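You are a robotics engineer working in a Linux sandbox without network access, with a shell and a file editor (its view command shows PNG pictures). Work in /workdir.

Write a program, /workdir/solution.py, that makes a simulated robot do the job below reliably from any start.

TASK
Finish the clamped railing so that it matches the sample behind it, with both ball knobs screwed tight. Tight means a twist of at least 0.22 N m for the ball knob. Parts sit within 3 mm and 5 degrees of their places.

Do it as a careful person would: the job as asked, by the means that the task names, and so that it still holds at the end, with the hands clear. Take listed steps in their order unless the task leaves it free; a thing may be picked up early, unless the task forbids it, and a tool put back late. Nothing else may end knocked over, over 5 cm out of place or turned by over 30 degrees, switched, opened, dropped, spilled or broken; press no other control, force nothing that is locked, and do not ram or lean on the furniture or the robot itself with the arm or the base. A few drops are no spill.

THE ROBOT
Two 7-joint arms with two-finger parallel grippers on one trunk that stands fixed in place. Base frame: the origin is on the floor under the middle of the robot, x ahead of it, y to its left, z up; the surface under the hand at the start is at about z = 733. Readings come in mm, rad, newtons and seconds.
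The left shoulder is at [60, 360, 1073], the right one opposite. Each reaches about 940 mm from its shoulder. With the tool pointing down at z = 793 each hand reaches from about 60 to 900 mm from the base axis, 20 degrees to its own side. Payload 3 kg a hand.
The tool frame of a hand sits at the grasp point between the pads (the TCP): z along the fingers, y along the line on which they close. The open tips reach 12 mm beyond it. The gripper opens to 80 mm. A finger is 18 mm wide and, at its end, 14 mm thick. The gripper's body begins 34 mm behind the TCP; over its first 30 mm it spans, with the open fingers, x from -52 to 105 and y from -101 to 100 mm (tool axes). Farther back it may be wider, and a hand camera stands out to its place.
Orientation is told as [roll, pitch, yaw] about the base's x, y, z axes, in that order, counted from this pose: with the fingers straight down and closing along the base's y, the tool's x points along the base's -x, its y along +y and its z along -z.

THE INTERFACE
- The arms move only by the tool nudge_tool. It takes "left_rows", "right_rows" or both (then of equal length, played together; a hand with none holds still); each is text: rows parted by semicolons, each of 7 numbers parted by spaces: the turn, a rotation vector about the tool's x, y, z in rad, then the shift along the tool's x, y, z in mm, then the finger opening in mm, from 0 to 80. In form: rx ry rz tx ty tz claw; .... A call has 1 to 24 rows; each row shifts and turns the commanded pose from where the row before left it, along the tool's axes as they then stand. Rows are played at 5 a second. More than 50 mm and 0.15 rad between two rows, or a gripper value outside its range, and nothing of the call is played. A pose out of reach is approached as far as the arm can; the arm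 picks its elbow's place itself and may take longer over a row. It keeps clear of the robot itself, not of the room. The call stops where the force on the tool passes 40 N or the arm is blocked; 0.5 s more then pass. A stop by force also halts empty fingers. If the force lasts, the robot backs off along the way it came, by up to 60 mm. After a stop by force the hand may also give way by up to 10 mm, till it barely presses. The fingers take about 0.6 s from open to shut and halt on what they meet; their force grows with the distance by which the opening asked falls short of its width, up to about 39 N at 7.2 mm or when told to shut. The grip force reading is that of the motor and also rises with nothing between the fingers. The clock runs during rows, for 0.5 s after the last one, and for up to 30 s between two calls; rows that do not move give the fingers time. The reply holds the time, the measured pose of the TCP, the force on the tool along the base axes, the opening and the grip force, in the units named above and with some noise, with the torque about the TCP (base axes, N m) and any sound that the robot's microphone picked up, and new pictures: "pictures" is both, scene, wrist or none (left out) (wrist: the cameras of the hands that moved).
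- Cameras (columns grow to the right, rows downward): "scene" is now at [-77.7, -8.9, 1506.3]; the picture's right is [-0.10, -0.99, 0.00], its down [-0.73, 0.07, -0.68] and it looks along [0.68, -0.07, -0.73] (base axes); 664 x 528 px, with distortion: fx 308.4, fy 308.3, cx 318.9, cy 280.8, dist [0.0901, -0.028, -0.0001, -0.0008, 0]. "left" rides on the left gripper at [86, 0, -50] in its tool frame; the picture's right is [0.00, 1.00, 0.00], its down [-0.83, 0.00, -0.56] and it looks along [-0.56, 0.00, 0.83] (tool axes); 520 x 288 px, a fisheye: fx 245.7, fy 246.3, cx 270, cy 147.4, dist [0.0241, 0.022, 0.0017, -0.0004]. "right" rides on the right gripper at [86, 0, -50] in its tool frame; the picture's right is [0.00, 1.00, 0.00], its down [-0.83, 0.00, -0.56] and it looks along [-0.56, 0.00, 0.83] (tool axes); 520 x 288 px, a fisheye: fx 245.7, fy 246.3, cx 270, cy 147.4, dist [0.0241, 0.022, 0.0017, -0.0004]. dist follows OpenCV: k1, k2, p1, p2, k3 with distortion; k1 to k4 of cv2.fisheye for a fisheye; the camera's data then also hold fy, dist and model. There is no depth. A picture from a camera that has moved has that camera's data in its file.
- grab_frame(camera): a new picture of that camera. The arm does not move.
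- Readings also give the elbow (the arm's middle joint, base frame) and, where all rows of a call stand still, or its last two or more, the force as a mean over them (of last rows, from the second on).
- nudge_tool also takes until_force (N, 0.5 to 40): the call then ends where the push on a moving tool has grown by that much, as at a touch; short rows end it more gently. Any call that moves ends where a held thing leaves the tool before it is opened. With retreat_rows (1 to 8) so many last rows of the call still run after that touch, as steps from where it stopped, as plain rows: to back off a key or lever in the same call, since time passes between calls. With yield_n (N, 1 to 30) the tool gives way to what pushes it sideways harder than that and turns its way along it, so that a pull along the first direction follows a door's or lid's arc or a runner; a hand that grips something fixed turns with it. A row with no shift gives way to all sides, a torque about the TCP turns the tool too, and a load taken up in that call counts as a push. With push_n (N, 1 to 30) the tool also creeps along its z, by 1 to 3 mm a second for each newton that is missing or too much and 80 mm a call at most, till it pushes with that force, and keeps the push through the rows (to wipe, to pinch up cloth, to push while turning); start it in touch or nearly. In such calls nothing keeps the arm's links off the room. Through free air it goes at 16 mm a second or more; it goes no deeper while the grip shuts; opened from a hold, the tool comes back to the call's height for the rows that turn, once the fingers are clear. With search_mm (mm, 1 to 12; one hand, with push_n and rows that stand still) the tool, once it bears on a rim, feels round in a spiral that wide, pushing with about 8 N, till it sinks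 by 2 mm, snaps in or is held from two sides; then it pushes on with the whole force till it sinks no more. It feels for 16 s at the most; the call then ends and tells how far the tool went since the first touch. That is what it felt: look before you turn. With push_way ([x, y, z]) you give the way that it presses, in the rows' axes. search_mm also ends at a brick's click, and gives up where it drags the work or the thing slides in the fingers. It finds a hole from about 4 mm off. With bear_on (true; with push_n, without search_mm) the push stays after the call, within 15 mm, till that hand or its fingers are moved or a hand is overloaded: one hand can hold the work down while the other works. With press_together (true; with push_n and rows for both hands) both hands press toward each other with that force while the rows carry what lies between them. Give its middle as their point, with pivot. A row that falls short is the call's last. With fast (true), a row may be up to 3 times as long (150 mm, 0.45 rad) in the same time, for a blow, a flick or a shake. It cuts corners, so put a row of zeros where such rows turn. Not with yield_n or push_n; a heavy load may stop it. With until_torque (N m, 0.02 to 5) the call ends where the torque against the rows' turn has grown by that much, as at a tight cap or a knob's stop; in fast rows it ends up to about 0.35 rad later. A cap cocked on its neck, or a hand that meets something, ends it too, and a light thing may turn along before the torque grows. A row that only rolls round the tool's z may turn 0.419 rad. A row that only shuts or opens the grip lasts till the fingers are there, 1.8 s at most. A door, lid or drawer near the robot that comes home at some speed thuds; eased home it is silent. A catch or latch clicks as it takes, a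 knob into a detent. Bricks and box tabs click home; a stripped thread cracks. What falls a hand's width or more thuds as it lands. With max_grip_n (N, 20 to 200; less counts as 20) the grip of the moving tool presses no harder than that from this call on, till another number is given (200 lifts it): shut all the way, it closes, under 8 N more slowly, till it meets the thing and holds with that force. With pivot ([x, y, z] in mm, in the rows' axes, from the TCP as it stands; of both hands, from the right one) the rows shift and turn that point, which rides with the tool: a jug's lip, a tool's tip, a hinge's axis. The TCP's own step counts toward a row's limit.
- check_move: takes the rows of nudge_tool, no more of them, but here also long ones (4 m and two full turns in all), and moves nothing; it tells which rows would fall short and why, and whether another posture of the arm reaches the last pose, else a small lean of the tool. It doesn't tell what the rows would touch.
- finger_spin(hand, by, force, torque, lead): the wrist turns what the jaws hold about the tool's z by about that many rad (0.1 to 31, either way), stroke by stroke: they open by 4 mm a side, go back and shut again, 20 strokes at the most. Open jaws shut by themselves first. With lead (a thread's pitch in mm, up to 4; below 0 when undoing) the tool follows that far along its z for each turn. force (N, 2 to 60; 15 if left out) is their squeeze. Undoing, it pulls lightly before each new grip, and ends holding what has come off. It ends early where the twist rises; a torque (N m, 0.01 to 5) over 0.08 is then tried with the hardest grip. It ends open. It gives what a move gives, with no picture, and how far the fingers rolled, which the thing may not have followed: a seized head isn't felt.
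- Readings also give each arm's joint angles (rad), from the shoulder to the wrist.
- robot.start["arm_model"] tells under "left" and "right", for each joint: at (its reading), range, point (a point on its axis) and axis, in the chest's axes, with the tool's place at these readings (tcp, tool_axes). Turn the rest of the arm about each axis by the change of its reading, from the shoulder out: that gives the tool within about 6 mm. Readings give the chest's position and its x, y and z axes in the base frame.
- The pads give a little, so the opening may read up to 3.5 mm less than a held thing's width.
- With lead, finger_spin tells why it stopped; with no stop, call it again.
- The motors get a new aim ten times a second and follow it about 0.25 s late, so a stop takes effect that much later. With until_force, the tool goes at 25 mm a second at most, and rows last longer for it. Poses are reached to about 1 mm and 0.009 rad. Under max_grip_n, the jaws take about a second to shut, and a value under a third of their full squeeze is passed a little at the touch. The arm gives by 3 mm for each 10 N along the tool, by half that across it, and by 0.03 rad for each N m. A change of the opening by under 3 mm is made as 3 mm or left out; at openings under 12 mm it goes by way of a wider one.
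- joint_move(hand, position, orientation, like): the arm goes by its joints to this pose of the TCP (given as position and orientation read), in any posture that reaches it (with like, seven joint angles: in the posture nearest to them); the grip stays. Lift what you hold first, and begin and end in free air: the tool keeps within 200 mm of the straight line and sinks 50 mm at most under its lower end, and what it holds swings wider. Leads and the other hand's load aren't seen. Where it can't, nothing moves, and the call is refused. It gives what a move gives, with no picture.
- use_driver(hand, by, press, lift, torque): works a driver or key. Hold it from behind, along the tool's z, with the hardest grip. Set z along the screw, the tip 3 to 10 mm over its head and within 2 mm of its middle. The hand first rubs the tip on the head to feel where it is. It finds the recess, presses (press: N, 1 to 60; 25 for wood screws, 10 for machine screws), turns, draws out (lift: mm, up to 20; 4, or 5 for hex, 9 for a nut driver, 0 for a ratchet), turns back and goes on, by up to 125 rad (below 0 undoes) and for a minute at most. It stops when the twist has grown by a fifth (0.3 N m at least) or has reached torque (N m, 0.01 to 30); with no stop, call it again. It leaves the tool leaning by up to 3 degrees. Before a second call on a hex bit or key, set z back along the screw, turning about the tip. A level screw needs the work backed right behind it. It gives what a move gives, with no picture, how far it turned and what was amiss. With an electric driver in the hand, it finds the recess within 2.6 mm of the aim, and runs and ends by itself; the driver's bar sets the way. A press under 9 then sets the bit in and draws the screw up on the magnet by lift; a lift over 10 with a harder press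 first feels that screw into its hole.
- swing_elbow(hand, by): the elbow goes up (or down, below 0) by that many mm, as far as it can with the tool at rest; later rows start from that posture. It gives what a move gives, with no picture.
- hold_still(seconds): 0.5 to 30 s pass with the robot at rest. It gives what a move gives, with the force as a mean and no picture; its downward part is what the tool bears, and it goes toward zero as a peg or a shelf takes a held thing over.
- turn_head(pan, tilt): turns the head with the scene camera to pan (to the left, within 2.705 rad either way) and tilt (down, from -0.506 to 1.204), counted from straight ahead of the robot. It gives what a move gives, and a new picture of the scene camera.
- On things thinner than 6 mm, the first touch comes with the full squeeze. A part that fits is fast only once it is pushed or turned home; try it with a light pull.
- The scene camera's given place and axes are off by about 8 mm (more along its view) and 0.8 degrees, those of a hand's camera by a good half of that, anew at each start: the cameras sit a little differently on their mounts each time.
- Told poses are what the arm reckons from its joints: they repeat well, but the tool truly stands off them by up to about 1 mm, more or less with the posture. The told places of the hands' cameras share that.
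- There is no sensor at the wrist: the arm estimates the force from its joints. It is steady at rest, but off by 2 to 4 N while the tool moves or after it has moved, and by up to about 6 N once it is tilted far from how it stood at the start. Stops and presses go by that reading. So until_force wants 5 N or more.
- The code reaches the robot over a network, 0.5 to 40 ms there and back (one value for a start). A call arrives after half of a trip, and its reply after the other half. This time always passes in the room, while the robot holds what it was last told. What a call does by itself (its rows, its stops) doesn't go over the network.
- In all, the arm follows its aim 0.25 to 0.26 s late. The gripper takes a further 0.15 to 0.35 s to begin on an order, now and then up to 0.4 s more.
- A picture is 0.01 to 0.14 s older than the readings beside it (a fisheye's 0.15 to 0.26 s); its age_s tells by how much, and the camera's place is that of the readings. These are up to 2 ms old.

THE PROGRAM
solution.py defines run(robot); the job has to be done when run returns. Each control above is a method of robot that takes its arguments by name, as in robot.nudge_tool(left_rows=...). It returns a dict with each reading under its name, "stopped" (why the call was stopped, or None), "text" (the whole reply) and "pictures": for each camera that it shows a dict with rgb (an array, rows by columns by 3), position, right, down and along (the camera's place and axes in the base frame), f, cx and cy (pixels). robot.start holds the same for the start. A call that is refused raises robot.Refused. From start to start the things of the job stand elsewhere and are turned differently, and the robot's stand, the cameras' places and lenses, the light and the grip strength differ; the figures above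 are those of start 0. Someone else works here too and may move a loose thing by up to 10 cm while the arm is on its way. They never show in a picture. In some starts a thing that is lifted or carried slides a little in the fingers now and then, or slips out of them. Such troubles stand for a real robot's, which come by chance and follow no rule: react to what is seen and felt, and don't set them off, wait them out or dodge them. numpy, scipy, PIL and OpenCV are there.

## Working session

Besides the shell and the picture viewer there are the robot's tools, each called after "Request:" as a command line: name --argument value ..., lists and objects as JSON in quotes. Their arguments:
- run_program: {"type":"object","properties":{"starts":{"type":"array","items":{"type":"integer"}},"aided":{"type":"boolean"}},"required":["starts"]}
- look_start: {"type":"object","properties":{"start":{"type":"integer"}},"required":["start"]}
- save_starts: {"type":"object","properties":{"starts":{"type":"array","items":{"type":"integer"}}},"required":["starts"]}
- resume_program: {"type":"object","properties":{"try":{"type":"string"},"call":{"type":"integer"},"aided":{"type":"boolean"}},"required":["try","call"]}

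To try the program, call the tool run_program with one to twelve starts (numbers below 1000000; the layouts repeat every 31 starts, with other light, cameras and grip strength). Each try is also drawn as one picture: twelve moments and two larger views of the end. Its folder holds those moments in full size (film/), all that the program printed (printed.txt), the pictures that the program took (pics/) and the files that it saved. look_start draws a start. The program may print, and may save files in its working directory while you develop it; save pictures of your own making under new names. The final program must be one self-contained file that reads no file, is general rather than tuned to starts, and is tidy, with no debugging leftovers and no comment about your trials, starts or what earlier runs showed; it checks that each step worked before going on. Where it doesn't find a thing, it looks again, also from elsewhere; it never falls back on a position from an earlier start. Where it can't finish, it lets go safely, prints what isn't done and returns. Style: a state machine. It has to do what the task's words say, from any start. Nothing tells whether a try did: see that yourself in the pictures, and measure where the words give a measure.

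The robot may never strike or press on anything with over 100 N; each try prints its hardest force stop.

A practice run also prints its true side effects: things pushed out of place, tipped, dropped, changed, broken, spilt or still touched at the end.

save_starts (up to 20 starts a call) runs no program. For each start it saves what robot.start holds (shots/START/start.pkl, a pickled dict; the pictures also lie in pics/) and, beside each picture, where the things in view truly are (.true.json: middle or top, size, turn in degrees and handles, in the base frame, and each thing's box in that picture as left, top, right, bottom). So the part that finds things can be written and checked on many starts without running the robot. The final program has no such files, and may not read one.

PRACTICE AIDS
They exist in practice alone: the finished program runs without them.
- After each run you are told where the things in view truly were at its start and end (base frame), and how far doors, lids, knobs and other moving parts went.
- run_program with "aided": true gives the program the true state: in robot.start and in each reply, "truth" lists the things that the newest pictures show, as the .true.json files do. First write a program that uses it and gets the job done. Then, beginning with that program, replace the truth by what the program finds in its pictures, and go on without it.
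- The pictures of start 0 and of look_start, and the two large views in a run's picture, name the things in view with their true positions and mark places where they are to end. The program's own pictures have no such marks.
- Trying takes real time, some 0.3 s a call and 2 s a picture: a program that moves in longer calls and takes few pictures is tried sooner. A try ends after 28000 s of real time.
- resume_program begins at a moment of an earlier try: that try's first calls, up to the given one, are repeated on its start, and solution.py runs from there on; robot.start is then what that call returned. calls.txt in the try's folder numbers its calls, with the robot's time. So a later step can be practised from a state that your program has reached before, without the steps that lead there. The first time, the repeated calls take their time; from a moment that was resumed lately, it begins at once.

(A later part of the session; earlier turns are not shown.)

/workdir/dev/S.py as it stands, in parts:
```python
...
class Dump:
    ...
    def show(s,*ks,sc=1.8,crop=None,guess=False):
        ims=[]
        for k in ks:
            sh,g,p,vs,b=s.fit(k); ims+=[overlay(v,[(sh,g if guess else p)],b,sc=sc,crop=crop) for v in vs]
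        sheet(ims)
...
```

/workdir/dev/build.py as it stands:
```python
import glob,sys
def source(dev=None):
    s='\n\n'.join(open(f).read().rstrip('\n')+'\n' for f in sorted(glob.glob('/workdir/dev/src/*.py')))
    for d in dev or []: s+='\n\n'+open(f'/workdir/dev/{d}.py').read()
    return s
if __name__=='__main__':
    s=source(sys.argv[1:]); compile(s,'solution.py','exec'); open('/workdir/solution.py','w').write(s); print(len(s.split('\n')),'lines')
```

View /workdir/runs/018_start0/film.png

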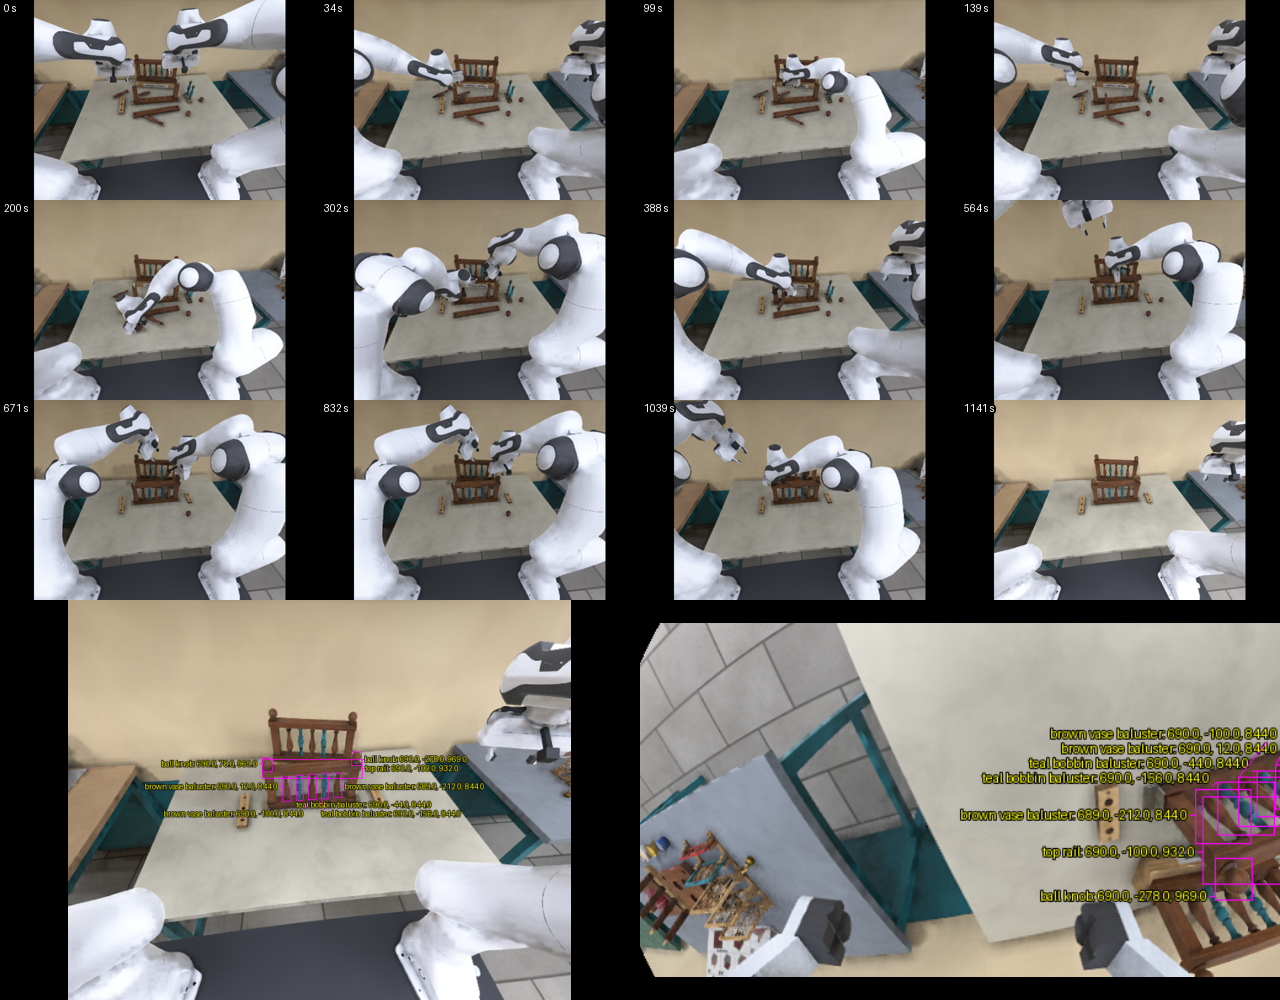

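```bash
cd /workdir; cut -c1-220 runs/018_start0/log.txt
```

```text
[0s c0] STUDY
[81s c39]       fit#0 calibrate FRAME [4, 5, 6, 7, 8, 9, 10, 11, 12, 13, 14, 15, 16, 17, 18] sup 0.86 n 3362 err 0.2 moved [-9.4 -1.5 -0.1] 12.5
[81s c39] CHOOSE
[81s c40] PICK brown baluster [793.   27.4 748.4] r(-71,0,k40)o80s0.5  
[100s c43]       fit#1 refit VASE [20] sup 0.98 n 90 err 0.7 moved [-0.8 -0.4  0.1] 1.3
[103s c45]       fit#2 refit VASE [20, 21] sup 0.95 n 191 err 0.3 moved [0.2 0.1 0.2] 0.5
[116s c51]       fit#3 measure VASE [22] sup 0.18 n 7 err 2.9 moved [ 9.4 -5.3  0.5] 17.5
[116s c51]       fit#4 measure VASE [22] sup 0.10 n 4 err 4.2 moved [ 2.5 -0.2 -1.8] 5.3
[116s c51]       fit#5 measure VASE [22] sup 0.27 n 11 err 1.9 moved [-1.6  1.3 -0.2] 5.3
[116s c51]       fit#6 measure VASE [22] sup 0.21 n 10 err 3.5 moved [-4.1  2.8 -0.8] 5.9
[116s c51]       fit#7 measure VASE [22] sup 0.11 n 5 err 3.7 moved [ 1.4 -0.4  0.2] 4.3
[116s c51]       fit#8 measure VASE [22] sup 0.14 n 6 err 4.8 moved [ 1.1 -1.2  1.3] 2.4
[116s c51]       fit#9 measure VASE [22] sup 0.23 n 7 err 3.4 moved [-7.8  6.8  2.6] 11.6
[116s c51]       fit#10 measure VASE [22] sup 0.17 n 7 err 4.5 moved [-0.1  0.7  2.5] 9.4
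[116s c51]       fit#11 measure VASE [22] sup 0.58 n 14 err 1.4 moved [-22.7  15.1  21.9] 43.2
[116s c51]       fit#12 measure VASE [22] sup 0.12 n 7 err 4.7 moved [ 0.1 -0.6  1.8] 14.9
[116s c51]       fit#13 measure VASE [22] sup 0.10 n 6 err 2.8 moved [-1.2  0.9  3.8] 10.4
[116s c51]       fit#14 measure VASE [22] sup 0.20 n 10 err 3.5 moved [ 1.4 -1.2  2.2] 5.9
[116s c51]       fit#15 measure VASE [22] sup 0.00 n 0 err inf moved [0. 0. 0.] 0.0
[116s c51]       fit#16 measure VASE [22] sup 0.00 n 0 err inf moved [0. 0. 0.] 0.0
[116s c51]       fit#17 measure VASE [22] sup 0.00 n 0 err inf moved [0. 0. 0.] 0.0
[116s c51]       fit#18 measure VASE [22] sup 0.01 n 1 err 4.9 moved [ 0.1 -0.2  0.5] 0.9
[116s c51]       fit#19 measure VASE [22] sup 0.05 n 4 err 3.9 moved [-8.1  5.6  6.5] 36.3
[116s c51]       fit#20 measure VASE [22] sup 0.09 n 7 err 4.2 moved [ 1.8 -0.4 -2.7] 11.4
[116s c51]       fit#21 measure VASE [22] sup 0.38 n 10 err 1.2 moved [ 3.6 -5.9 -8.7] 13.8
[116s c51]       fit#22 measure VASE [22] sup 0.33 n 4 err 4.9 moved [ 3.  -2.8  3. ] 8.1
[116s c51]       fit#23 measure VASE [22] sup 0.27 n 4 err 3.6 moved [-5.8  0.9  3.7] 12.9
[116s c51]       fit#24 measure VASE [22] sup 0.00 n 0 err 4.9 moved [-0.  0. -0.] 0.0
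[116s c51]       fit#25 measure VASE [22] sup 0.02 n 2 err 4.8 moved [ 1.4 -2.1  4.9] 5.9
[116s c51]       fit#26 measure VASE [22] sup 0.08 n 10 err 3.9 moved [ 0.6  0.5 -3.7] 4.6
[116s c51]       fit#27 measure VASE [22] sup 0.54 n 7 err 3.7 moved [ 3.1 -4.   3.9] 16.4
[116s c51]       fit#28 measure VASE [22] sup 0.54 n 7 err 4.5 moved [ 0.9 -0.8 -0.5] 4.4
[116s c51]       fit#29 measure VASE [22] sup 0.67 n 12 err 1.7 moved [ 4.6 -3.4 -4.8] 14.1
[116s c51] CARRY
[119s c52]     nudge_tool right {} -> stopped in row 7 (right hand): the held thing left the tool; the commanded pose is now the measured one [ 658.8 -109.7  908.3] F [-0.5  0.5 -2.8] w 0.0   
[119s c52] SETBACK the right hand did not get there: stopped in row 7 (right hand): the held thing left the tool; the commanded pose is now the measured one
[119s c52] BACK_OFF
[126s c55] SURVEY
[163s c74] CHOOSE
[163s c75] PICK brown baluster [653.4 -12.  775.3] r(-31,15,k0)o58s2.4  
[176s c77]       fit#30 refit VASE [31] sup 0.76 n 69 err 0.7 moved [ 1.3 -0.1  0.2] 1.7
[180s c79]       fit#31 refit VASE [31, 32] sup 0.84 n 116 err 0.6 moved [ 1.2 -0.1 -0.4] 2.0
[190s c85]       fit#32 measure VASE [33] sup 0.96 n 26 err 2.5 moved [ 1.  -0.3 -6.5] 9.3
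[190s c85] CARRY
[195s c86] LAY_DOWN brown baluster [656.9 -12.2 863.8] r(-31,15,k0)o57s2.5  
[195s c87]       fit#33 measure VASE [34] sup 0.82 n 36 err 2.6 moved [-0.3  0.1  1.8] 3.1
[198s c89]     lower -> -3.3
[205s c93]       fit#34 refit VASE [35] sup 0.90 n 133 err 0.6 moved [ 1.6  0.3 -0.3] 2.1
[205s c93] CHOOSE
[210s c95] PICK brown baluster [463.8 -61.9 748.7] l(71,45,k0)o50s2.2 seat 
[218s c98]       fit#35 refit VASE [37] sup 0.94 n 134 err 0.5 moved [-0.1 -0.  -0.3] 0.4
[221s c100]       fit#36 refit VASE [37, 38] sup 0.92 n 252 err 0.4 moved [-0.  -0.1 -0.4] 0.8
[232s c106]       fit#37 measure VASE [39] sup 0.96 n 82 err 0.6 moved [ 1.  -0.5 -0.9] 2.6
[232s c106] CARRY
[240s c108] FIT brown baluster [463.8 -63.3 841.9] l(71,45,k0)o50s2.5 seat 
[244s c111]       fit#38 measure VASE [40, 41] sup 0.91 n 147 err 0.4 moved [ 0.1 -0.1  0.2] 0.8
[244s c111]       fit#39 frame_in FRAME [40, 41] sup 0.88 n 228 err 0.4 moved [ 0.6 -0.1 -0.5] 0.9
[248s c113]     lower -> 0.5
[248s c113] RELEASE
[254s c118]       fit#40 confirm VASE [42, 43] sup 0.90 n 92 err 0.8 moved [ 0.   0.6 -1.3] 1.7
[254s c118]       fit#41 frame_in FRAME [42, 43] sup 0.86 n 246 err 0.4 moved [ 0.3  0.3 -1. ] 1.1
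[254s c118] CHOOSE
[271s c123] PICK brown baluster [432.5 101.1 748.4] l(71,45,k0)o50s2.2 seat 
[276s c125]       fit#42 refit VASE [45] sup 0.90 n 133 err 0.5 moved [ 0.7  0.3 -0.5] 1.2
[279s c127]       fit#43 refit VASE [45, 46] sup 0.90 n 252 err 0.4 moved [-0.5  0.2 -0.6] 1.2
[290s c133]       fit#44 measure VASE [47] sup 0.99 n 105 err 0.5 moved [-0.2 -0.4 -0.3] 1.8
[290s c133] CARRY
[297s c135] FIT brown baluster [432.3 101.6 842. ] l(71,45,k0)o40s1.6 seat 
[302s c138]       fit#45 measure VASE [48, 49] sup 0.88 n 123 err 0.3 moved [-0.6 -0.2 -0.3] 0.9
[302s c138]       fit#46 frame_in FRAME [48, 49] sup 0.94 n 135 err 0.3 moved [-0.5  0.3  1.4] 1.6
[305s c140]     lower -> -1.0
[305s c140] RELEASE
[312s c145]       fit#47 confirm VASE [50, 51] sup 0.80 n 55 err 0.6 moved [-0.2  0.4 -0.1] 0.6
[312s c145]       fit#48 frame_in FRAME [50, 51] sup 0.96 n 128 err 0.4 moved [-0.5  0.   0.2] 0.6
[312s c145] CHOOSE
[324s c149] PICK brown baluster [820.  231.6 749.2] l(-71,0,k0)o50s2.0  
[329s c151]       fit#49 refit VASE [53] sup 0.90 n 127 err 0.8 moved [ 1.1  0.5 -0.2] 1.3
[333s c153]       fit#50 refit VASE [53, 54] sup 0.88 n 197 err 0.7 moved [ 0.1 -0.3 -0.6] 1.2
[344s c159]       fit#51 measure VASE [55] sup 0.77 n 10 err 4.5 moved [-0.7  0.9  0.3] 2.1
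[344s c159]       fit#52 measure VASE [55] sup 0.92 n 11 err 4.2 moved [ 2.7 -3.8  2.7] 7.1
[344s c159]       fit#53 measure VASE [55] sup 0.83 n 10 err 4.2 moved [-2.9  3.9 -2.3] 6.1
[344s c159]       fit#54 measure VASE [55] sup 0.86 n 19 err 2.9 moved [-0.9  1.7 -3.7] 13.1
[344s c159]       fit#55 measure VASE [55] sup 1.00 n 14 err 3.8 moved [ 1.8 -2.4  0. ] 12.6
[344s c159]       fit#56 measure VASE [55] sup 0.86 n 12 err 4.2 moved [-3.5  5.  -3.3] 7.8
[344s c159]       fit#57 measure VASE [55] sup 0.50 n 6 err 4.8 moved [ 0.4 -0.4  0.6] 3.0
[344s c159]       fit#58 measure VASE [55] sup 0.50 n 6 err 4.8 moved [ 1.  -1.3  1.1] 3.9
[344s c159]       fit#59 measure VASE [55] sup 0.50 n 6 err 4.8 moved [-0.9  1.3 -1. ] 6.3
[344s c159]       fit#60 measure VASE [55] sup 0.88 n 14 err 4.2 moved [-0.8  1.1  1.9] 8.3
[344s c159]       fit#61 measure VASE [55] sup 0.25 n 5 err 4.3 moved [ 3.7 -5.1  3.5] 7.3
[344s c159]       fit#62 measure VASE [55] sup 0.81 n 13 err 4.1 moved [-5.2  7.3 -1.6] 10.3
[344s c159]       fit#63 measure VASE [55] sup 0.57 n 13 err 2.7 moved [ 1.7 -2.8 -7.8] 13.2
[344s c159]       fit#64 measure VASE [55] sup 0.50 n 13 err 4.5 moved [-0.8  0.2 -6.7] 13.5
[344s c159]       fit#65 measure VASE [55] sup 0.56 n 15 err 2.5 moved [-1.7  2.2 -4.2] 10.5
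[344s c159]       fit#66 measure VASE [55] sup 0.83 n 15 err 3.9 moved [ 0.5 -0.6  2.2] 10.0
[344s c159]       fit#67 measure VASE [55] sup 0.14 n 3 err 4.4 moved [ 1.  -1.3  4.4] 9.3
[344s c159]       fit#68 measure VASE [55] sup 0.83 n 15 err 3.9 moved [-3.7  5.1 -4.6] 11.6
[344s c159]       fit#69 measure VASE [55] sup 0.23 n 6 err 4.8 moved [ 0.3 -0.7 -1. ] 2.2
[344s c159]       fit#70 measure VASE [55] sup 0.29 n 7 err 4.1 moved [ 2.4 -3.5 -5.7] 7.7
[344s c159]       fit#71 measure VASE [55] sup 0.11 n 3 err 4.9 moved [ 0.1 -0.2  0.6] 2.0
[344s c159]       fit#72 measure VASE [55] sup 0.54 n 13 err 4.1 moved [ 1.9 -2.6 -5.1] 16.9
[344s c159]       fit#73 measure VASE [55] sup 0.30 n 7 err 3.3 moved [ 0.3 -0.4  5.6] 7.1
[344s c159]       fit#74 measure VASE [55] sup 0.24 n 5 err 4.2 moved [-1.5  2.3  5.5] 17.3
[344s c159]       fit#75 measure VASE [55] sup 0.12 n 9 err 3.0 moved [ 0.9 -1.4  2.7] 11.7
[344s c159]       fit#76 measure VASE [55] sup 0.00 n 0 err 4.9 moved [-0.  0. -0.] 0.0
[344s c159]       fit#77 measure VASE [55] sup 0.08 n 6 err 4.2 moved [ 0.6 -1.   6.4] 8.6
[344s c159] CARRY
[349s c160] LAY_DOWN brown baluster [821.  231.5 844.1] l(-71,0,k0)o50s2.4  
[349s c161]       fit#78 measure VASE [56] sup 0.92 n 11 err 4.3 moved [-0.7 -0.3 -0.4] 2.4
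[349s c161]       fit#79 measure VASE [56] sup 0.92 n 11 err 4.2 moved [2.9 1.8 2.9] 7.2
[349s c161]       fit#80 measure VASE [56] sup 0.85 n 11 err 3.9 moved [-4.7 -2.8 -1.7] 6.4
[349s c161]       fit#81 measure VASE [56] sup 0.79 n 11 err 4.3 moved [-1.2 -0.7 -0.4] 5.6
[349s c161]       fit#82 measure VASE [56] sup 0.45 n 9 err 3.1 moved [3.2 1.8 4.8] 13.5
[349s c161]       fit#83 measure VASE [56] sup 0.71 n 10 err 4.5 moved [-6.3 -3.6 -2.7] 8.6
[349s c161]       fit#84 measure VASE [56] sup 0.69 n 9 err 4.6 moved [1.8 1.2 2.2] 7.5
[349s c161]       fit#85 measure VASE [56] sup 0.50 n 6 err 4.7 moved [1.8 1.1 1.5] 3.8
[349s c161]       fit#86 measure VASE [56] sup 0.62 n 8 err 4.7 moved [-0.7 -0.3 -0.4] 6.5
[349s c161]       fit#87 measure VASE [56] sup 0.57 n 13 err 4.3 moved [3.2 1.9 0.9] 4.1
[349s c161]       fit#88 measure VASE [56] sup 0.29 n 6 err 4.3 moved [4.8 2.8 3.6] 6.7
[349s c161]       fit#89 measure VASE [56] sup 0.56 n 9 err 4.7 moved [-3.1 -1.7 -1.5] 5.7
[349s c161]       fit#90 measure VASE [56] sup 0.52 n 16 err 2.2 moved [ 0.5  1.  -6.7] 11.6
[349s c161]       fit#91 measure VASE [56] sup 0.64 n 18 err 2.5 moved [ 1.9  2.  -7.7] 12.5
[349s c161]       fit#92 measure VASE [56] sup 0.67 n 16 err 2.1 moved [-5.2 -2.2 -2.9] 11.2
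[349s c161]       fit#93 measure VASE [56] sup 0.62 n 16 err 3.4 moved [1.8 1.2 2.3] 12.2
[349s c161]       fit#94 measure VASE [56] sup 0.18 n 4 err 4.4 moved [1.1 0.7 4.3] 9.9
[349s c161]       fit#95 measure VASE [56] sup 0.78 n 14 err 3.7 moved [-5.1 -2.9 -4.7] 9.7
[349s c161]       fit#96 measure VASE [56] sup 0.26 n 6 err 4.7 moved [ 0.4  0.3 -1. ] 2.3
[349s c161]       fit#97 measure VASE [56] sup 0.32 n 7 err 3.9 moved [4.8 3.3 7.4] 17.5
[349s c161]       fit#98 measure VASE [56] sup 0.23 n 6 err 4.7 moved [0.2 0.3 0.8] 3.1
[349s c161]       fit#99 measure VASE [56] sup 0.52 n 12 err 4.3 moved [ 2.   1.5 -3.6] 13.9
[349s c161]       fit#100 measure VASE [56] sup 0.62 n 16 err 3.8 moved [5.9 3.2 1.7] 22.3
[349s c161]       fit#101 measure VASE [56] sup 0.62 n 15 err 2.4 moved [-7.1 -4.1  2.1] 45.9
[349s c161]       fit#102 measure VASE [56] sup 0.19 n 13 err 2.5 moved [6.8 3.8 0.7] 18.7
[349s c161]       fit#103 measure VASE [56] sup 0.00 n 0 err 4.9 moved [-0. -0. -0.] 0.0
[349s c161]       fit#104 measure VASE [56] sup 0.14 n 9 err 4.4 moved [2.2 1.1 8.6] 15.1
[353s c163]     lower -> -1.4
[359s c167]       fit#105 refit VASE [57] sup 0.86 n 119 err 0.8 moved [ 0.4  0.5 -0.3] 1.2
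[359s c167] CHOOSE
[364s c170] PICK brown baluster [581.4 301.3 748.6] l(71,45,k0)o50s2.3 seat 
[368s c172]       fit#106 refit VASE [59] sup 0.88 n 126 err 0.5 moved [ 0.2  0.4 -0.3] 0.6
[371s c174]       fit#107 refit VASE [59, 60] sup 0.91 n 253 err 0.4 moved [-0.4 -0.4 -0.6] 0.9
[382s c180]       fit#108 measure VASE [61] sup 1.00 n 106 err 0.5 moved [-0.4  0.5 -1. ] 2.1
[382s c180] CARRY
[390s c182] FIT brown baluster [580.6 301.8 841.3] l(71,45,k0)o50s2.3 seat 
[396s c186]       fit#109 measure VASE [62, 63] sup 0.93 n 151 err 0.5 moved [-1.2  1.1 -0.6] 2.0
[396s c186]       fit#110 frame_in FRAME [62, 63] sup 0.66 n 131 err 0.3 moved [ 0.1 -0.5 -0.1] 0.5
[400s c188]     lower -> -0.4
[400s c188] RELEASE
[406s c193]       fit#111 confirm VASE [64, 65] sup 0.87 n 109 err 0.8 moved [-0.4  0.7 -0.2] 0.9
[406s c193]       fit#112 frame_in FRAME [64, 65] sup 0.62 n 104 err 0.3 moved [ 0.3 -0.7  0.1] 0.8
[406s c193] CHOOSE
[424s c198] PICK teal baluster [ 730.4 -408.9  828.1] r(71,90,k0)o50s2.6 seat 
[428s c200]       fit#113 refit BOBBIN [67] sup 0.93 n 68 err 0.8 moved [ 0.1 -1.  -0.1] 1.1
[431s c202]       fit#114 refit BOBBIN [67, 68] sup 0.94 n 147 err 0.5 moved [ 0.3 -0.  -0.4] 0.7
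[443s c208]       fit#115 measure BOBBIN [69] sup 0.92 n 79 err 1.3 moved [ 0.6 -0.1 -0.2] 1.0
[443s c208] CARRY
[450s c210] FIT teal baluster [ 731.7 -409.5  922.4] r(71,90,k0)o50s2.4 seat 
[459s c214]       fit#116 measure BOBBIN [70, 71] sup 0.81 n 149 err 0.5 moved [0.2 0.3 0.9] 1.5
[459s c214]       fit#117 frame_in FRAME [70, 71] sup 0.69 n 207 err 0.4 moved [ 0.2 -0.3 -0.9] 1.0
[462s c216]     lower -> 0.6
[462s c216] RELEASE
[469s c221]       fit#118 confirm BOBBIN [72, 73] sup 0.90 n 171 err 0.6 moved [ 0.2 -1.  -0.9] 1.4
[469s c221]       fit#119 frame_in FRAME [72, 73] sup 0.79 n 268 err 0.4 moved [-0.1 -0.3 -0.7] 0.8
[469s c221] CHOOSE
[481s c225] PICK teal baluster [ 660.5 -409.   827.9] r(71,90,k0)o50s2.5 seat 
[484s c227]       fit#120 refit BOBBIN [75] sup 0.89 n 63 err 0.8 moved [ 0.3 -0.7 -0.2] 1.1
[488s c229]       fit#121 refit BOBBIN [75, 76] sup 0.92 n 147 err 0.5 moved [ 0.1 -0.1 -0.1] 0.4
[499s c235]       fit#122 measure BOBBIN [77] sup 0.89 n 76 err 1.0 moved [ 0.9 -0.5 -0.3] 2.2
[499s c235] CARRY
[504s c236] FIT teal baluster [ 661.9 -410.2  922.3] r(71,90,k0)o50s2.4 seat 
[512s c240]       fit#123 measure BOBBIN [78, 79] sup 0.86 n 164 err 0.6 moved [ 0.2  0.3 -0.2] 1.2
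[512s c240]       fit#124 frame_in FRAME [78, 79] sup 0.65 n 133 err 0.5 moved [-0.4 -0.  -0.1] 0.5
[515s c242]     lower -> -0.5
[515s c242] RELEASE
[522s c247]       fit#125 confirm BOBBIN [80, 81] sup 0.92 n 170 err 0.5 moved [-0.1 -0.5 -1.5] 1.8
[522s c247]       fit#126 frame_in FRAME [80, 81] sup 0.64 n 149 err 0.6 moved [-0.1  0.2 -0.8] 0.9
[522s c247] CHOOSE
[536s c252] PICK top rail [555.1 -89.8 746.1] r(0,0,k0)o70s2.2 seat 
[541s c255]       fit#127 refit RAIL [83] sup 1.00 n 122 err 2.6 moved [-0.3 -0.3 -0.3] 0.9
[545s c257]       fit#128 refit RAIL [83, 84] sup 1.00 n 172 err 1.9 moved [-0.2 -0.4 -0.3] 0.9
[556s c263]       fit#129 measure RAIL [85] sup 1.00 n 22 err 4.9 moved [ 0.1  0.  -1. ] 1.7
[556s c263]       fit#130 measure RAIL [85] sup 1.00 n 20 err 4.9 moved [ 0.1  0.  -1. ] 2.1
[556s c263]       fit#131 measure RAIL [85] sup 1.00 n 20 err 4.9 moved [-0.  0. -1.] 1.5
[556s c263]       fit#132 measure RAIL [85] sup 1.00 n 21 err 4.9 moved [ 0.  0. -1.] 40.4
[556s c263]       fit#133 measure RAIL [85] sup 1.00 n 21 err 4.9 moved [-0.1 -0.   0.9] 40.7
[556s c263]       fit#134 measure RAIL [85] sup 1.00 n 21 err 4.9 moved [ 0.  0. -3.] 42.2
[556s c263]       fit#135 measure RAIL [85] sup 0.80 n 16 err 4.5 moved [-0.9 -4.4 -3.7] 22.2
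[556s c263]       fit#136 measure RAIL [85] sup 0.80 n 16 err 4.5 moved [-0.1 -1.2 -3.5] 20.6
[556s c263]       fit#137 measure RAIL [85] sup 0.84 n 16 err 4.5 moved [-1.4 -6.  -3.1] 23.7
[556s c263]       fit#138 measure RAIL [85] sup 1.00 n 22 err 4.9 moved [ 0.1  0.  -1.2] 89.8
[556s c263]       fit#139 measure RAIL [85] sup 1.00 n 20 err 4.9 moved [ 0.  -0.   3.1] 91.6
[556s c263]       fit#140 measure RAIL [85] sup 0.72 n 13 err 4.8 moved [ 0.3 -0.3 -5.1] 118.7
[556s c263]       fit#141 measure RAIL [85] sup 0.00 n 0 err inf moved [0. 0. 0.] 0.0
[556s c263]       fit#142 measure RAIL [85] sup 0.00 n 0 err inf moved [0. 0. 0.] 0.0
[556s c263]       fit#143 measure RAIL [85] sup 0.00 n 0 err inf moved [0. 0. 0.] 0.0
[556s c263]       fit#144 measure RAIL [85] sup 0.81 n 13 err 4.9 moved [1.7 1.9 1.9] 162.9
[556s c263]       fit#145 measure RAIL [85] sup 1.00 n 21 err 4.9 moved [ 0.1 -0.   5.6] 160.0
[556s c263]       fit#146 measure RAIL [85] sup 0.50 n 7 err 4.8 moved [3.6 6.8 9.8] 148.0
[556s c263]       fit#147 measure RAIL [85] sup 0.03 n 3 err 4.9 moved [ 1.  -2.4 -3.6] 13.0
[556s c263]       fit#148 measure RAIL [85] sup 0.02 n 2 err 4.9 moved [ 0.4 -3.3 -3.5] 12.4
[556s c263]       fit#149 measure RAIL [85] sup 0.03 n 3 err 4.9 moved [ 0.7 -4.2 -3.6] 12.4
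[556s c263]       fit#150 measure RAIL [85] sup 0.06 n 2 err 4.6 moved [  1.3 -15.4  12.3] 36.7
[556s c263]       fit#151 measure RAIL [85] sup 0.41 n 12 err 3.1 moved [  3.2 -18.8  10.3] 153.5
[556s c263]       fit#152 measure RAIL [85] sup 0.03 n 1 err 4.9 moved [-0.7 -8.2 10.1] 47.3
[556s c263]       fit#153 measure RAIL [85] sup 0.01 n 1 err 4.9 moved [ 0.2 -5.2 -2.1] 16.6
[556s c263]       fit#154 measure RAIL [85] sup 0.02 n 2 err 4.9 moved [ 1.5 -8.9 -3.2] 13.5
[556s c263]       fit#155 measure RAIL [85] sup 0.01 n 1 err 4.9 moved [ 0.  -1.9 -0.7] 5.9
[556s c263] CARRY
[559s c264] FIT top rail [554.6 -90.4 841.6] r(0,0,k0)o71s2.4 seat 
[563s c267]       fit#156 measure RAIL [86, 87] sup 0.94 n 88 err 0.6 moved [ 0.3 -0.4 -0.8] 2.1
[563s c267]       fit#157 frame_in FRAME [86, 87] sup 0.93 n 57 err 1.0 moved [ 0.5 -0.2  0.1] 0.5
[568s c269]     lower -> 0.5
[568s c269] RELEASE
[575s c274]       fit#158 confirm RAIL [88, 89] sup 0.90 n 164 err 0.7 moved [ 0.1 -0.1 -0.2] 0.7
[575s c274]       fit#159 frame_in FRAME [88, 89] sup 0.94 n 45 err 1.0 moved [ 0.1 -0.1  0. ] 0.1
[575s c274] CHOOSE
[584s c278] PICK ball knob [ 646.  -514.6  760.6] r(0,90,k0)o64s2.8 seat 
[587s c280]       fit#160 refit KNOB [91] sup 1.00 n 54 err 0.7 moved [-0.1 -0.6 -0.1] 0.6
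[591s c282]       fit#161 refit KNOB [91, 92] sup 0.99 n 111 err 0.4 moved [-0.2  0.1  0.5] 0.8
[601s c288]       fit#162 measure KNOB [93] sup 1.00 n 23 err 1.3 moved [-0.9  0.3  2.3] 4.6
[601s c288]       fit#163 measure KNOB [93] sup 0.57 n 16 err 1.7 moved [ 1.2 -0.8  9.5] 9.8
[601s c288]       fit#164 measure KNOB [93] sup 0.96 n 22 err 1.4 moved [-1.6  0.6 -7.1] 8.7
[601s c288]       fit#165 measure KNOB [93] sup 1.00 n 23 err 1.4 moved [-1.7  0.6  2.6] 10.9
[601s c288]       fit#166 measure KNOB [93] sup 0.96 n 22 err 1.4 moved [-3.   0.9 11.9] 18.7
[601s c288]       fit#167 measure KNOB [93] sup 1.00 n 23 err 1.4 moved [-0.3  0.2 -6.8] 13.0
[601s c288]       fit#168 measure KNOB [93] sup 1.00 n 23 err 1.3 moved [-0.3  0.1  2.1] 4.5
[601s c288]       fit#169 measure KNOB [93] sup 1.00 n 23 err 1.4 moved [ 2.  -0.5 11.7] 14.1
[601s c288]       fit#170 measure KNOB [93] sup 1.00 n 23 err 1.3 moved [-2.6  0.9 -7.3] 10.1
[601s c288]       fit#171 measure KNOB [93] sup 1.00 n 23 err 1.4 moved [-2.5  0.8  2.7] 18.7
[601s c288]       fit#172 measure KNOB [93] sup 1.00 n 23 err 1.4 moved [-6.   1.7 11.1] 26.3
[601s c288]       fit#173 measure KNOB [93] sup 0.96 n 22 err 1.5 moved [ 0.8 -0.1 -5.6] 18.4
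[601s c288]       fit#174 measure KNOB [93] sup 1.00 n 24 err 1.3 moved [ 0.5 -0.1  1.8] 11.7
[601s c288]       fit#175 measure KNOB [93] sup 0.56 n 14 err 1.6 moved [ 9.3 -1.9  7.7] 14.5
[601s c288]       fit#176 measure KNOB [93] sup 1.00 n 24 err 1.3 moved [-4.   1.2 -7. ] 15.2
[601s c288]       fit#177 measure KNOB [93] sup 0.65 n 11 err 2.8 moved [-2.   0.7  1.6] 2.9
[601s c288]       fit#178 measure KNOB [93] sup 0.50 n 9 err 1.3 moved [-5.6  1.4  5.2] 8.6
[601s c288]       fit#179 measure KNOB [93] sup 0.67 n 12 err 2.6 moved [ 3.3 -0.9 -3.9] 6.0
[601s c288]       fit#180 measure KNOB [93] sup 0.64 n 16 err 1.6 moved [ 4.8 -0.7 -1.1] 18.7
[601s c288]       fit#181 measure KNOB [93] sup 0.48 n 12 err 1.9 moved [ 9.7 -2.8  5.8] 15.2
[601s c288]       fit#182 measure KNOB [93] sup 0.26 n 6 err 2.3 moved [ 5.5 -1.8 -9.2] 15.0
[601s c288]       fit#183 measure KNOB [93] sup 0.65 n 11 err 3.8 moved [-1.8  0.4  0.1] 2.2
[601s c288]       fit#184 measure KNOB [93] sup 0.47 n 8 err 3.4 moved [-6.9  1.7 -0.4] 7.2
[601s c288]       fit#185 measure KNOB [93] sup 0.18 n 4 err 1.1 moved [ 0.5  0.7 -5.1] 5.3
[601s c288]       fit#186 measure KNOB [93] sup 0.49 n 17 err 2.3 moved [ 14.3  -3.6 -12.2] 21.7
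[601s c288]       fit#187 measure KNOB [93] sup 0.41 n 14 err 3.1 moved [17.2 -4.7 -3. ] 21.3
[601s c288]       fit#188 measure KNOB [93] sup 0.65 n 17 err 0.7 moved [-4.9  1.9 -4.6] 24.6
[601s c288] CARRY
[605s c289] FIT ball knob [ 645.8 -514.9  855.8] r(0,90,k0)o63s2.5 seat 
[612s c293]       fit#189 measure KNOB [94, 95] sup 0.93 n 25 err 0.6 moved [ 0.7 -0.4 -0.9] 2.9
[612s c293]       fit#190 frame_in FRAME [94, 95] sup 0.66 n 69 err 0.9 moved [-0.2 -0.4  0.1] 0.5
[615s c295]     nudge_tool right {'until_force': 10} -> stopped in row 6 (right hand): the force on the tool changed by as much as was asked; the commanded pose now lies on the row's line, as far along as the tool got [ 
[615s c295]     lower -> 6.7
[615s c295] SCREW
[671s c296]     finger_spin right {'by': 14, 'force': 15, 'torque': 0.35, 'lead': 1.25} -> None [ 690.6 -277.7  981.7] F [-0.9  0.9 -1.3] w 58.5 13.998  
[737s c297]     finger_spin right {'by': 14, 'force': 15, 'torque': 0.35, 'lead': 1.25} -> None [ 691.5 -277.8  979.3] F [-0.9 -0.5 -0.7] w 57.4 13.998  
[788s c298]     finger_spin right {'by': 14, 'force': 15, 'torque': 0.35, 'lead': 1.25} -> the twist at the wrist rose to the torque asked for [ 690.5 -277.6  977. ] F [-0.7 -1.1 -1.2] w 57.8 9.774  
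[828s c299]     finger_spin right {'by': 14, 'force': 15, 'torque': 0.35, 'lead': 1.25} -> the twist at the wrist rose to the torque asked for [ 691.1 -277.4  976.7] F [-2.2  2.1 -1.3] w 57.4 3.037  
[834s c304]       fit#191 confirm KNOB [96, 97] sup 0.97 n 62 err 0.4 moved [ 0.8 -0.2 -0.7] 1.1
[834s c304]       fit#192 frame_in FRAME [96, 97] sup 0.60 n 64 err 1.0 moved [-0.1  0.1  0.1] 0.2
[834s c304] CHOOSE
[845s c309] PICK ball knob [ 498.2 -348.3  760.5] r(0,90,k0)o64s2.8 seat 
[848s c311]       fit#193 refit KNOB [99] sup 0.98 n 53 err 0.7 moved [ 0.3 -0.1 -0.2] 0.5
[852s c313]       fit#194 refit KNOB [99, 100] sup 0.98 n 108 err 0.4 moved [-0.1  0.   0.3] 0.5
[862s c319]       fit#195 measure KNOB [101] sup 1.00 n 23 err 1.3 moved [-1.8  0.1  3.2] 5.9
[862s c319]       fit#196 measure KNOB [101] sup 0.79 n 19 err 1.0 moved [ 1.6 -0.8  9.7] 11.3
[862s c319]       fit#197 measure KNOB [101] sup 1.00 n 23 err 1.3 moved [-2.1  0.2 -6.5] 8.7
[862s c319]       fit#198 measure KNOB [101] sup 1.00 n 23 err 1.3 moved [-2.5  0.1  3.3] 12.0
[862s c319]       fit#199 measure KNOB [101] sup 1.00 n 23 err 1.3 moved [-4.1  0.1 12.8] 19.8
[862s c319]       fit#200 measure KNOB [101] sup 1.00 n 24 err 1.3 moved [-1.1  0.  -5.9] 13.0
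[862s c319]       fit#201 measure KNOB [101] sup 1.00 n 23 err 1.3 moved [-1.   0.1  3. ] 5.3
[862s c319]       fit#202 measure KNOB [101] sup 1.00 n 23 err 1.3 moved [ 1.3 -0.1 12.5] 14.6
[862s c319]       fit#203 measure KNOB [101] sup 1.00 n 23 err 1.3 moved [-3.3  0.2 -6.6] 9.5
[862s c319]       fit#204 measure KNOB [101] sup 1.00 n 24 err 1.3 moved [-3.3  0.2  3.4] 19.8
[862s c319]       fit#205 measure KNOB [101] sup 1.00 n 23 err 1.4 moved [-7.3  0.2 12. ] 27.3
[862s c319]       fit#206 measure KNOB [101] sup 0.96 n 24 err 1.4 moved [ 0.1 -0.  -4.7] 18.6
[862s c319]       fit#207 measure KNOB [101] sup 1.00 n 24 err 1.3 moved [-0.1  0.   2.6] 11.2
[862s c319]       fit#208 measure KNOB [101] sup 0.54 n 14 err 2.2 moved [10.7 -0.8  5.1] 13.0
[862s c319]       fit#209 measure KNOB [101] sup 1.00 n 23 err 1.3 moved [-4.6  0.4 -6.2] 14.3
[862s c319]       fit#210 measure KNOB [101] sup 0.78 n 14 err 2.5 moved [-1.8  0.   1.4] 2.7
[862s c319]       fit#211 measure KNOB [101] sup 0.67 n 12 err 3.2 moved [-6.4  0.4  6. ] 10.1
[862s c319]       fit#212 measure KNOB [101] sup 0.80 n 16 err 2.1 moved [ 2.3 -0.2 -2.4] 4.0
[862s c319]       fit#213 measure KNOB [101] sup 0.62 n 15 err 2.1 moved [ 7.8 -0.6 -5.1] 15.0
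[862s c319]       fit#214 measure KNOB [101] sup 0.09 n 3 err 2.6 moved [ 3.9 -0.7  5.9] 7.1
[862s c319]       fit#215 measure KNOB [101] sup 0.50 n 9 err 2.0 moved [ 4.5 -0.2 -8.1] 13.6
[862s c319]       fit#216 measure KNOB [101] sup 0.61 n 11 err 2.8 moved [-4.4  0.1  2.7] 5.8
[862s c319]       fit#217 measure KNOB [101] sup 0.53 n 9 err 4.0 moved [-7.1  0.  -0.1] 7.4
[862s c319]       fit#218 measure KNOB [101] sup 0.37 n 11 err 4.6 moved [-3.1  0.8 -8.1] 12.1
[862s c319]       fit#219 measure KNOB [101] sup 0.59 n 16 err 2.6 moved [ 12.5  -0.9 -10.3] 17.3
[862s c319]       fit#220 measure KNOB [101] sup 0.63 n 12 err 2.0 moved [15.  -1.   0.9] 17.9
[862s c319]       fit#221 measure KNOB [101] sup 0.81 n 13 err 0.9 moved [-4.4  1.9 -2.9] 24.5
[862s c319] CARRY
[867s c320] FIT ball knob [ 498.2 -348.   855.2] r(0,90,k0)o63s2.4 seat 
[874s c324]       fit#222 measure KNOB [102, 103] sup 0.86 n 25 err 1.1 moved [-1.  -1.1  3.3] 6.3
[874s c324]       fit#223 frame_in FRAME [102, 103] sup 0.50 n 74 err 0.9 moved [-0.   0.  -0.1] 0.1
[875s c327]       fit#224 measure KNOB [104, 105] sup 0.89 n 25 err 1.1 moved [-0.6 -0.1  0. ] 1.0
[875s c327]       fit#225 frame_in FRAME [104, 105] sup 0.55 n 80 err 0.9 moved [-0.4 -0.2 -0.3] 0.5
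[878s c329]     nudge_tool right {'until_force': 10} -> stopped in row 5 (right hand): the force on the tool changed by as much as was asked; the commanded pose now lies on the row's line, as far along as the tool got [6
[878s c329]     lower -> 14.7
[886s c330]     nudge_tool right {'push_n': 10, 'search_mm': 5} -> stopped in row 2 (right hand): it sank and bears again, or is held from two sides; the commanded pose is now the measured one [691.1  79.1 981.1] F [-0.3
[887s c333]       fit#226 measure KNOB [106, 107] sup 0.93 n 27 err 1.0 moved [-0.1  0.  -0.3] 3.5
[887s c333]       fit#227 frame_in FRAME [106, 107] sup 0.58 n 85 err 0.9 moved [-0.1 -0.3 -0.3] 0.4
[890s c335]     nudge_tool right {'until_force': 10} -> stopped in row 5 (right hand): the force on the tool changed by as much as was asked; the commanded pose now lies on the row's line, as far along as the tool got [6
[890s c335]     lower -> 14.3
[896s c336]     nudge_tool right {'push_n': 10, 'search_mm': 5} -> stopped in row 2 (right hand): it sank and bears again, or is held from two sides; the commanded pose is now the measured one [690.9  79.1 981.2] F [-1.2
[898s c339]       fit#228 measure KNOB [108, 109] sup 0.81 n 30 err 0.8 moved [ 1.1  0.5 -0.6] 3.8
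[898s c339]       fit#229 frame_in FRAME [108, 109] sup 0.51 n 73 err 0.9 moved [ 0.  -0.2  0. ] 0.3
[899s c342]       fit#230 measure KNOB [110, 111] sup 0.73 n 32 err 0.9 moved [ 0.   0.  -0.1] 0.1
[899s c342]       fit#231 frame_in FRAME [110, 111] sup 0.52 n 72 err 0.9 moved [-0.3  0.1 -0.2] 0.4
[902s c344]     nudge_tool right {'until_force': 10} -> stopped in row 5 (right hand): the force on the tool changed by as much as was asked; the commanded pose now lies on the row's line, as far along as the tool got [6
[902s c344]     lower -> 13.4
[914s c345]     nudge_tool right {'push_n': 10, 'search_mm': 5} -> stopped in row 2 (right hand): it sank and bears again, or is held from two sides; the commanded pose is now the measured one [690.6  79.  980.9] F [-0.3
[914s c345] SCREW
[972s c346]     finger_spin right {'by': 14, 'force': 15, 'torque': 0.35, 'lead': 1.25} -> None [689.8  78.6 980.6] F [ 0.1  1.4 -1.3] w 57.4 13.998  
[1039s c347]     finger_spin right {'by': 14, 'force': 15, 'torque': 0.35, 'lead': 1.25} -> None [689.3  78.1 979. ] F [-1.1 -0.2 -1.5] w 57.8 13.998  
[1093s c348]     finger_spin right {'by': 14, 'force': 15, 'torque': 0.35, 'lead': 1.25} -> the twist at the wrist rose to the torque asked for [689.2  77.5 976.9] F [-1.2  1.  -1.3] w 57.8 9.233  
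[1122s c349]     finger_spin right {'by': 14, 'force': 15, 'torque': 0.35, 'lead': 1.25} -> the twist at the wrist rose to the torque asked for [689.2  77.  976.4] F [-0.6  1.8 -1.2] w 57.8 3.037  
[1128s c354]       fit#232 confirm KNOB [112, 113] sup 0.98 n 51 err 0.6 moved [ 0.   0.3 -0.8] 0.9
[1128s c354]       fit#233 frame_in FRAME [112, 113] sup 0.47 n 54 err 1.0 moved [ 0.2  0.1 -0.1] 0.3
[1128s c354] CHOOSE
[1141s c359] INSPECT
```

```bash
cd /workdir/dev; ls -la --time-style=full-iso ../runs/018_start0 | head -12; cat > t19.py <<'E'
from S import *
D=Dump(sys.argv[1]); D.show(*map(int,sys.argv[2:]),guess=True,sc=1.2)
E
python3 t19.py 018_start0 2 3 32 51 129 162 189 222
```

```text
total 33984
drwxr-xr-x  4 agent agent     4096 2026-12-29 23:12:32.634121050 +0000 .
drwxr-xr-x 45 agent agent     4096 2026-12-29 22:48:04.774059139 +0000 ..
-rw-r--r--  1 agent agent     8121 1970-01-01 00:00:00.000000000 +0000 calls.txt
-rw-r--r--  1 agent agent 33315878 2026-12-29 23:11:55.526119485 +0000 dump.pkl
drwxr-xr-x  2 agent agent     4096 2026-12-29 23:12:32.462121043 +0000 film
-rw-r--r--  1 agent agent  1303442 1970-01-01 00:00:00.000000000 +0000 film.png
-rw-r--r--  1 agent agent    28053 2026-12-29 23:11:55.502119484 +0000 log.txt
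drwxr-xr-x  2 agent agent    12288 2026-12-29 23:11:55.425266605 +0000 pics
-rw-r--r--  1 agent agent      203 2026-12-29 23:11:55.502119484 +0000 printed.txt
-rw-r--r--  1 agent agent   104892 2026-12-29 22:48:04.781157649 +0000 solution.py
```

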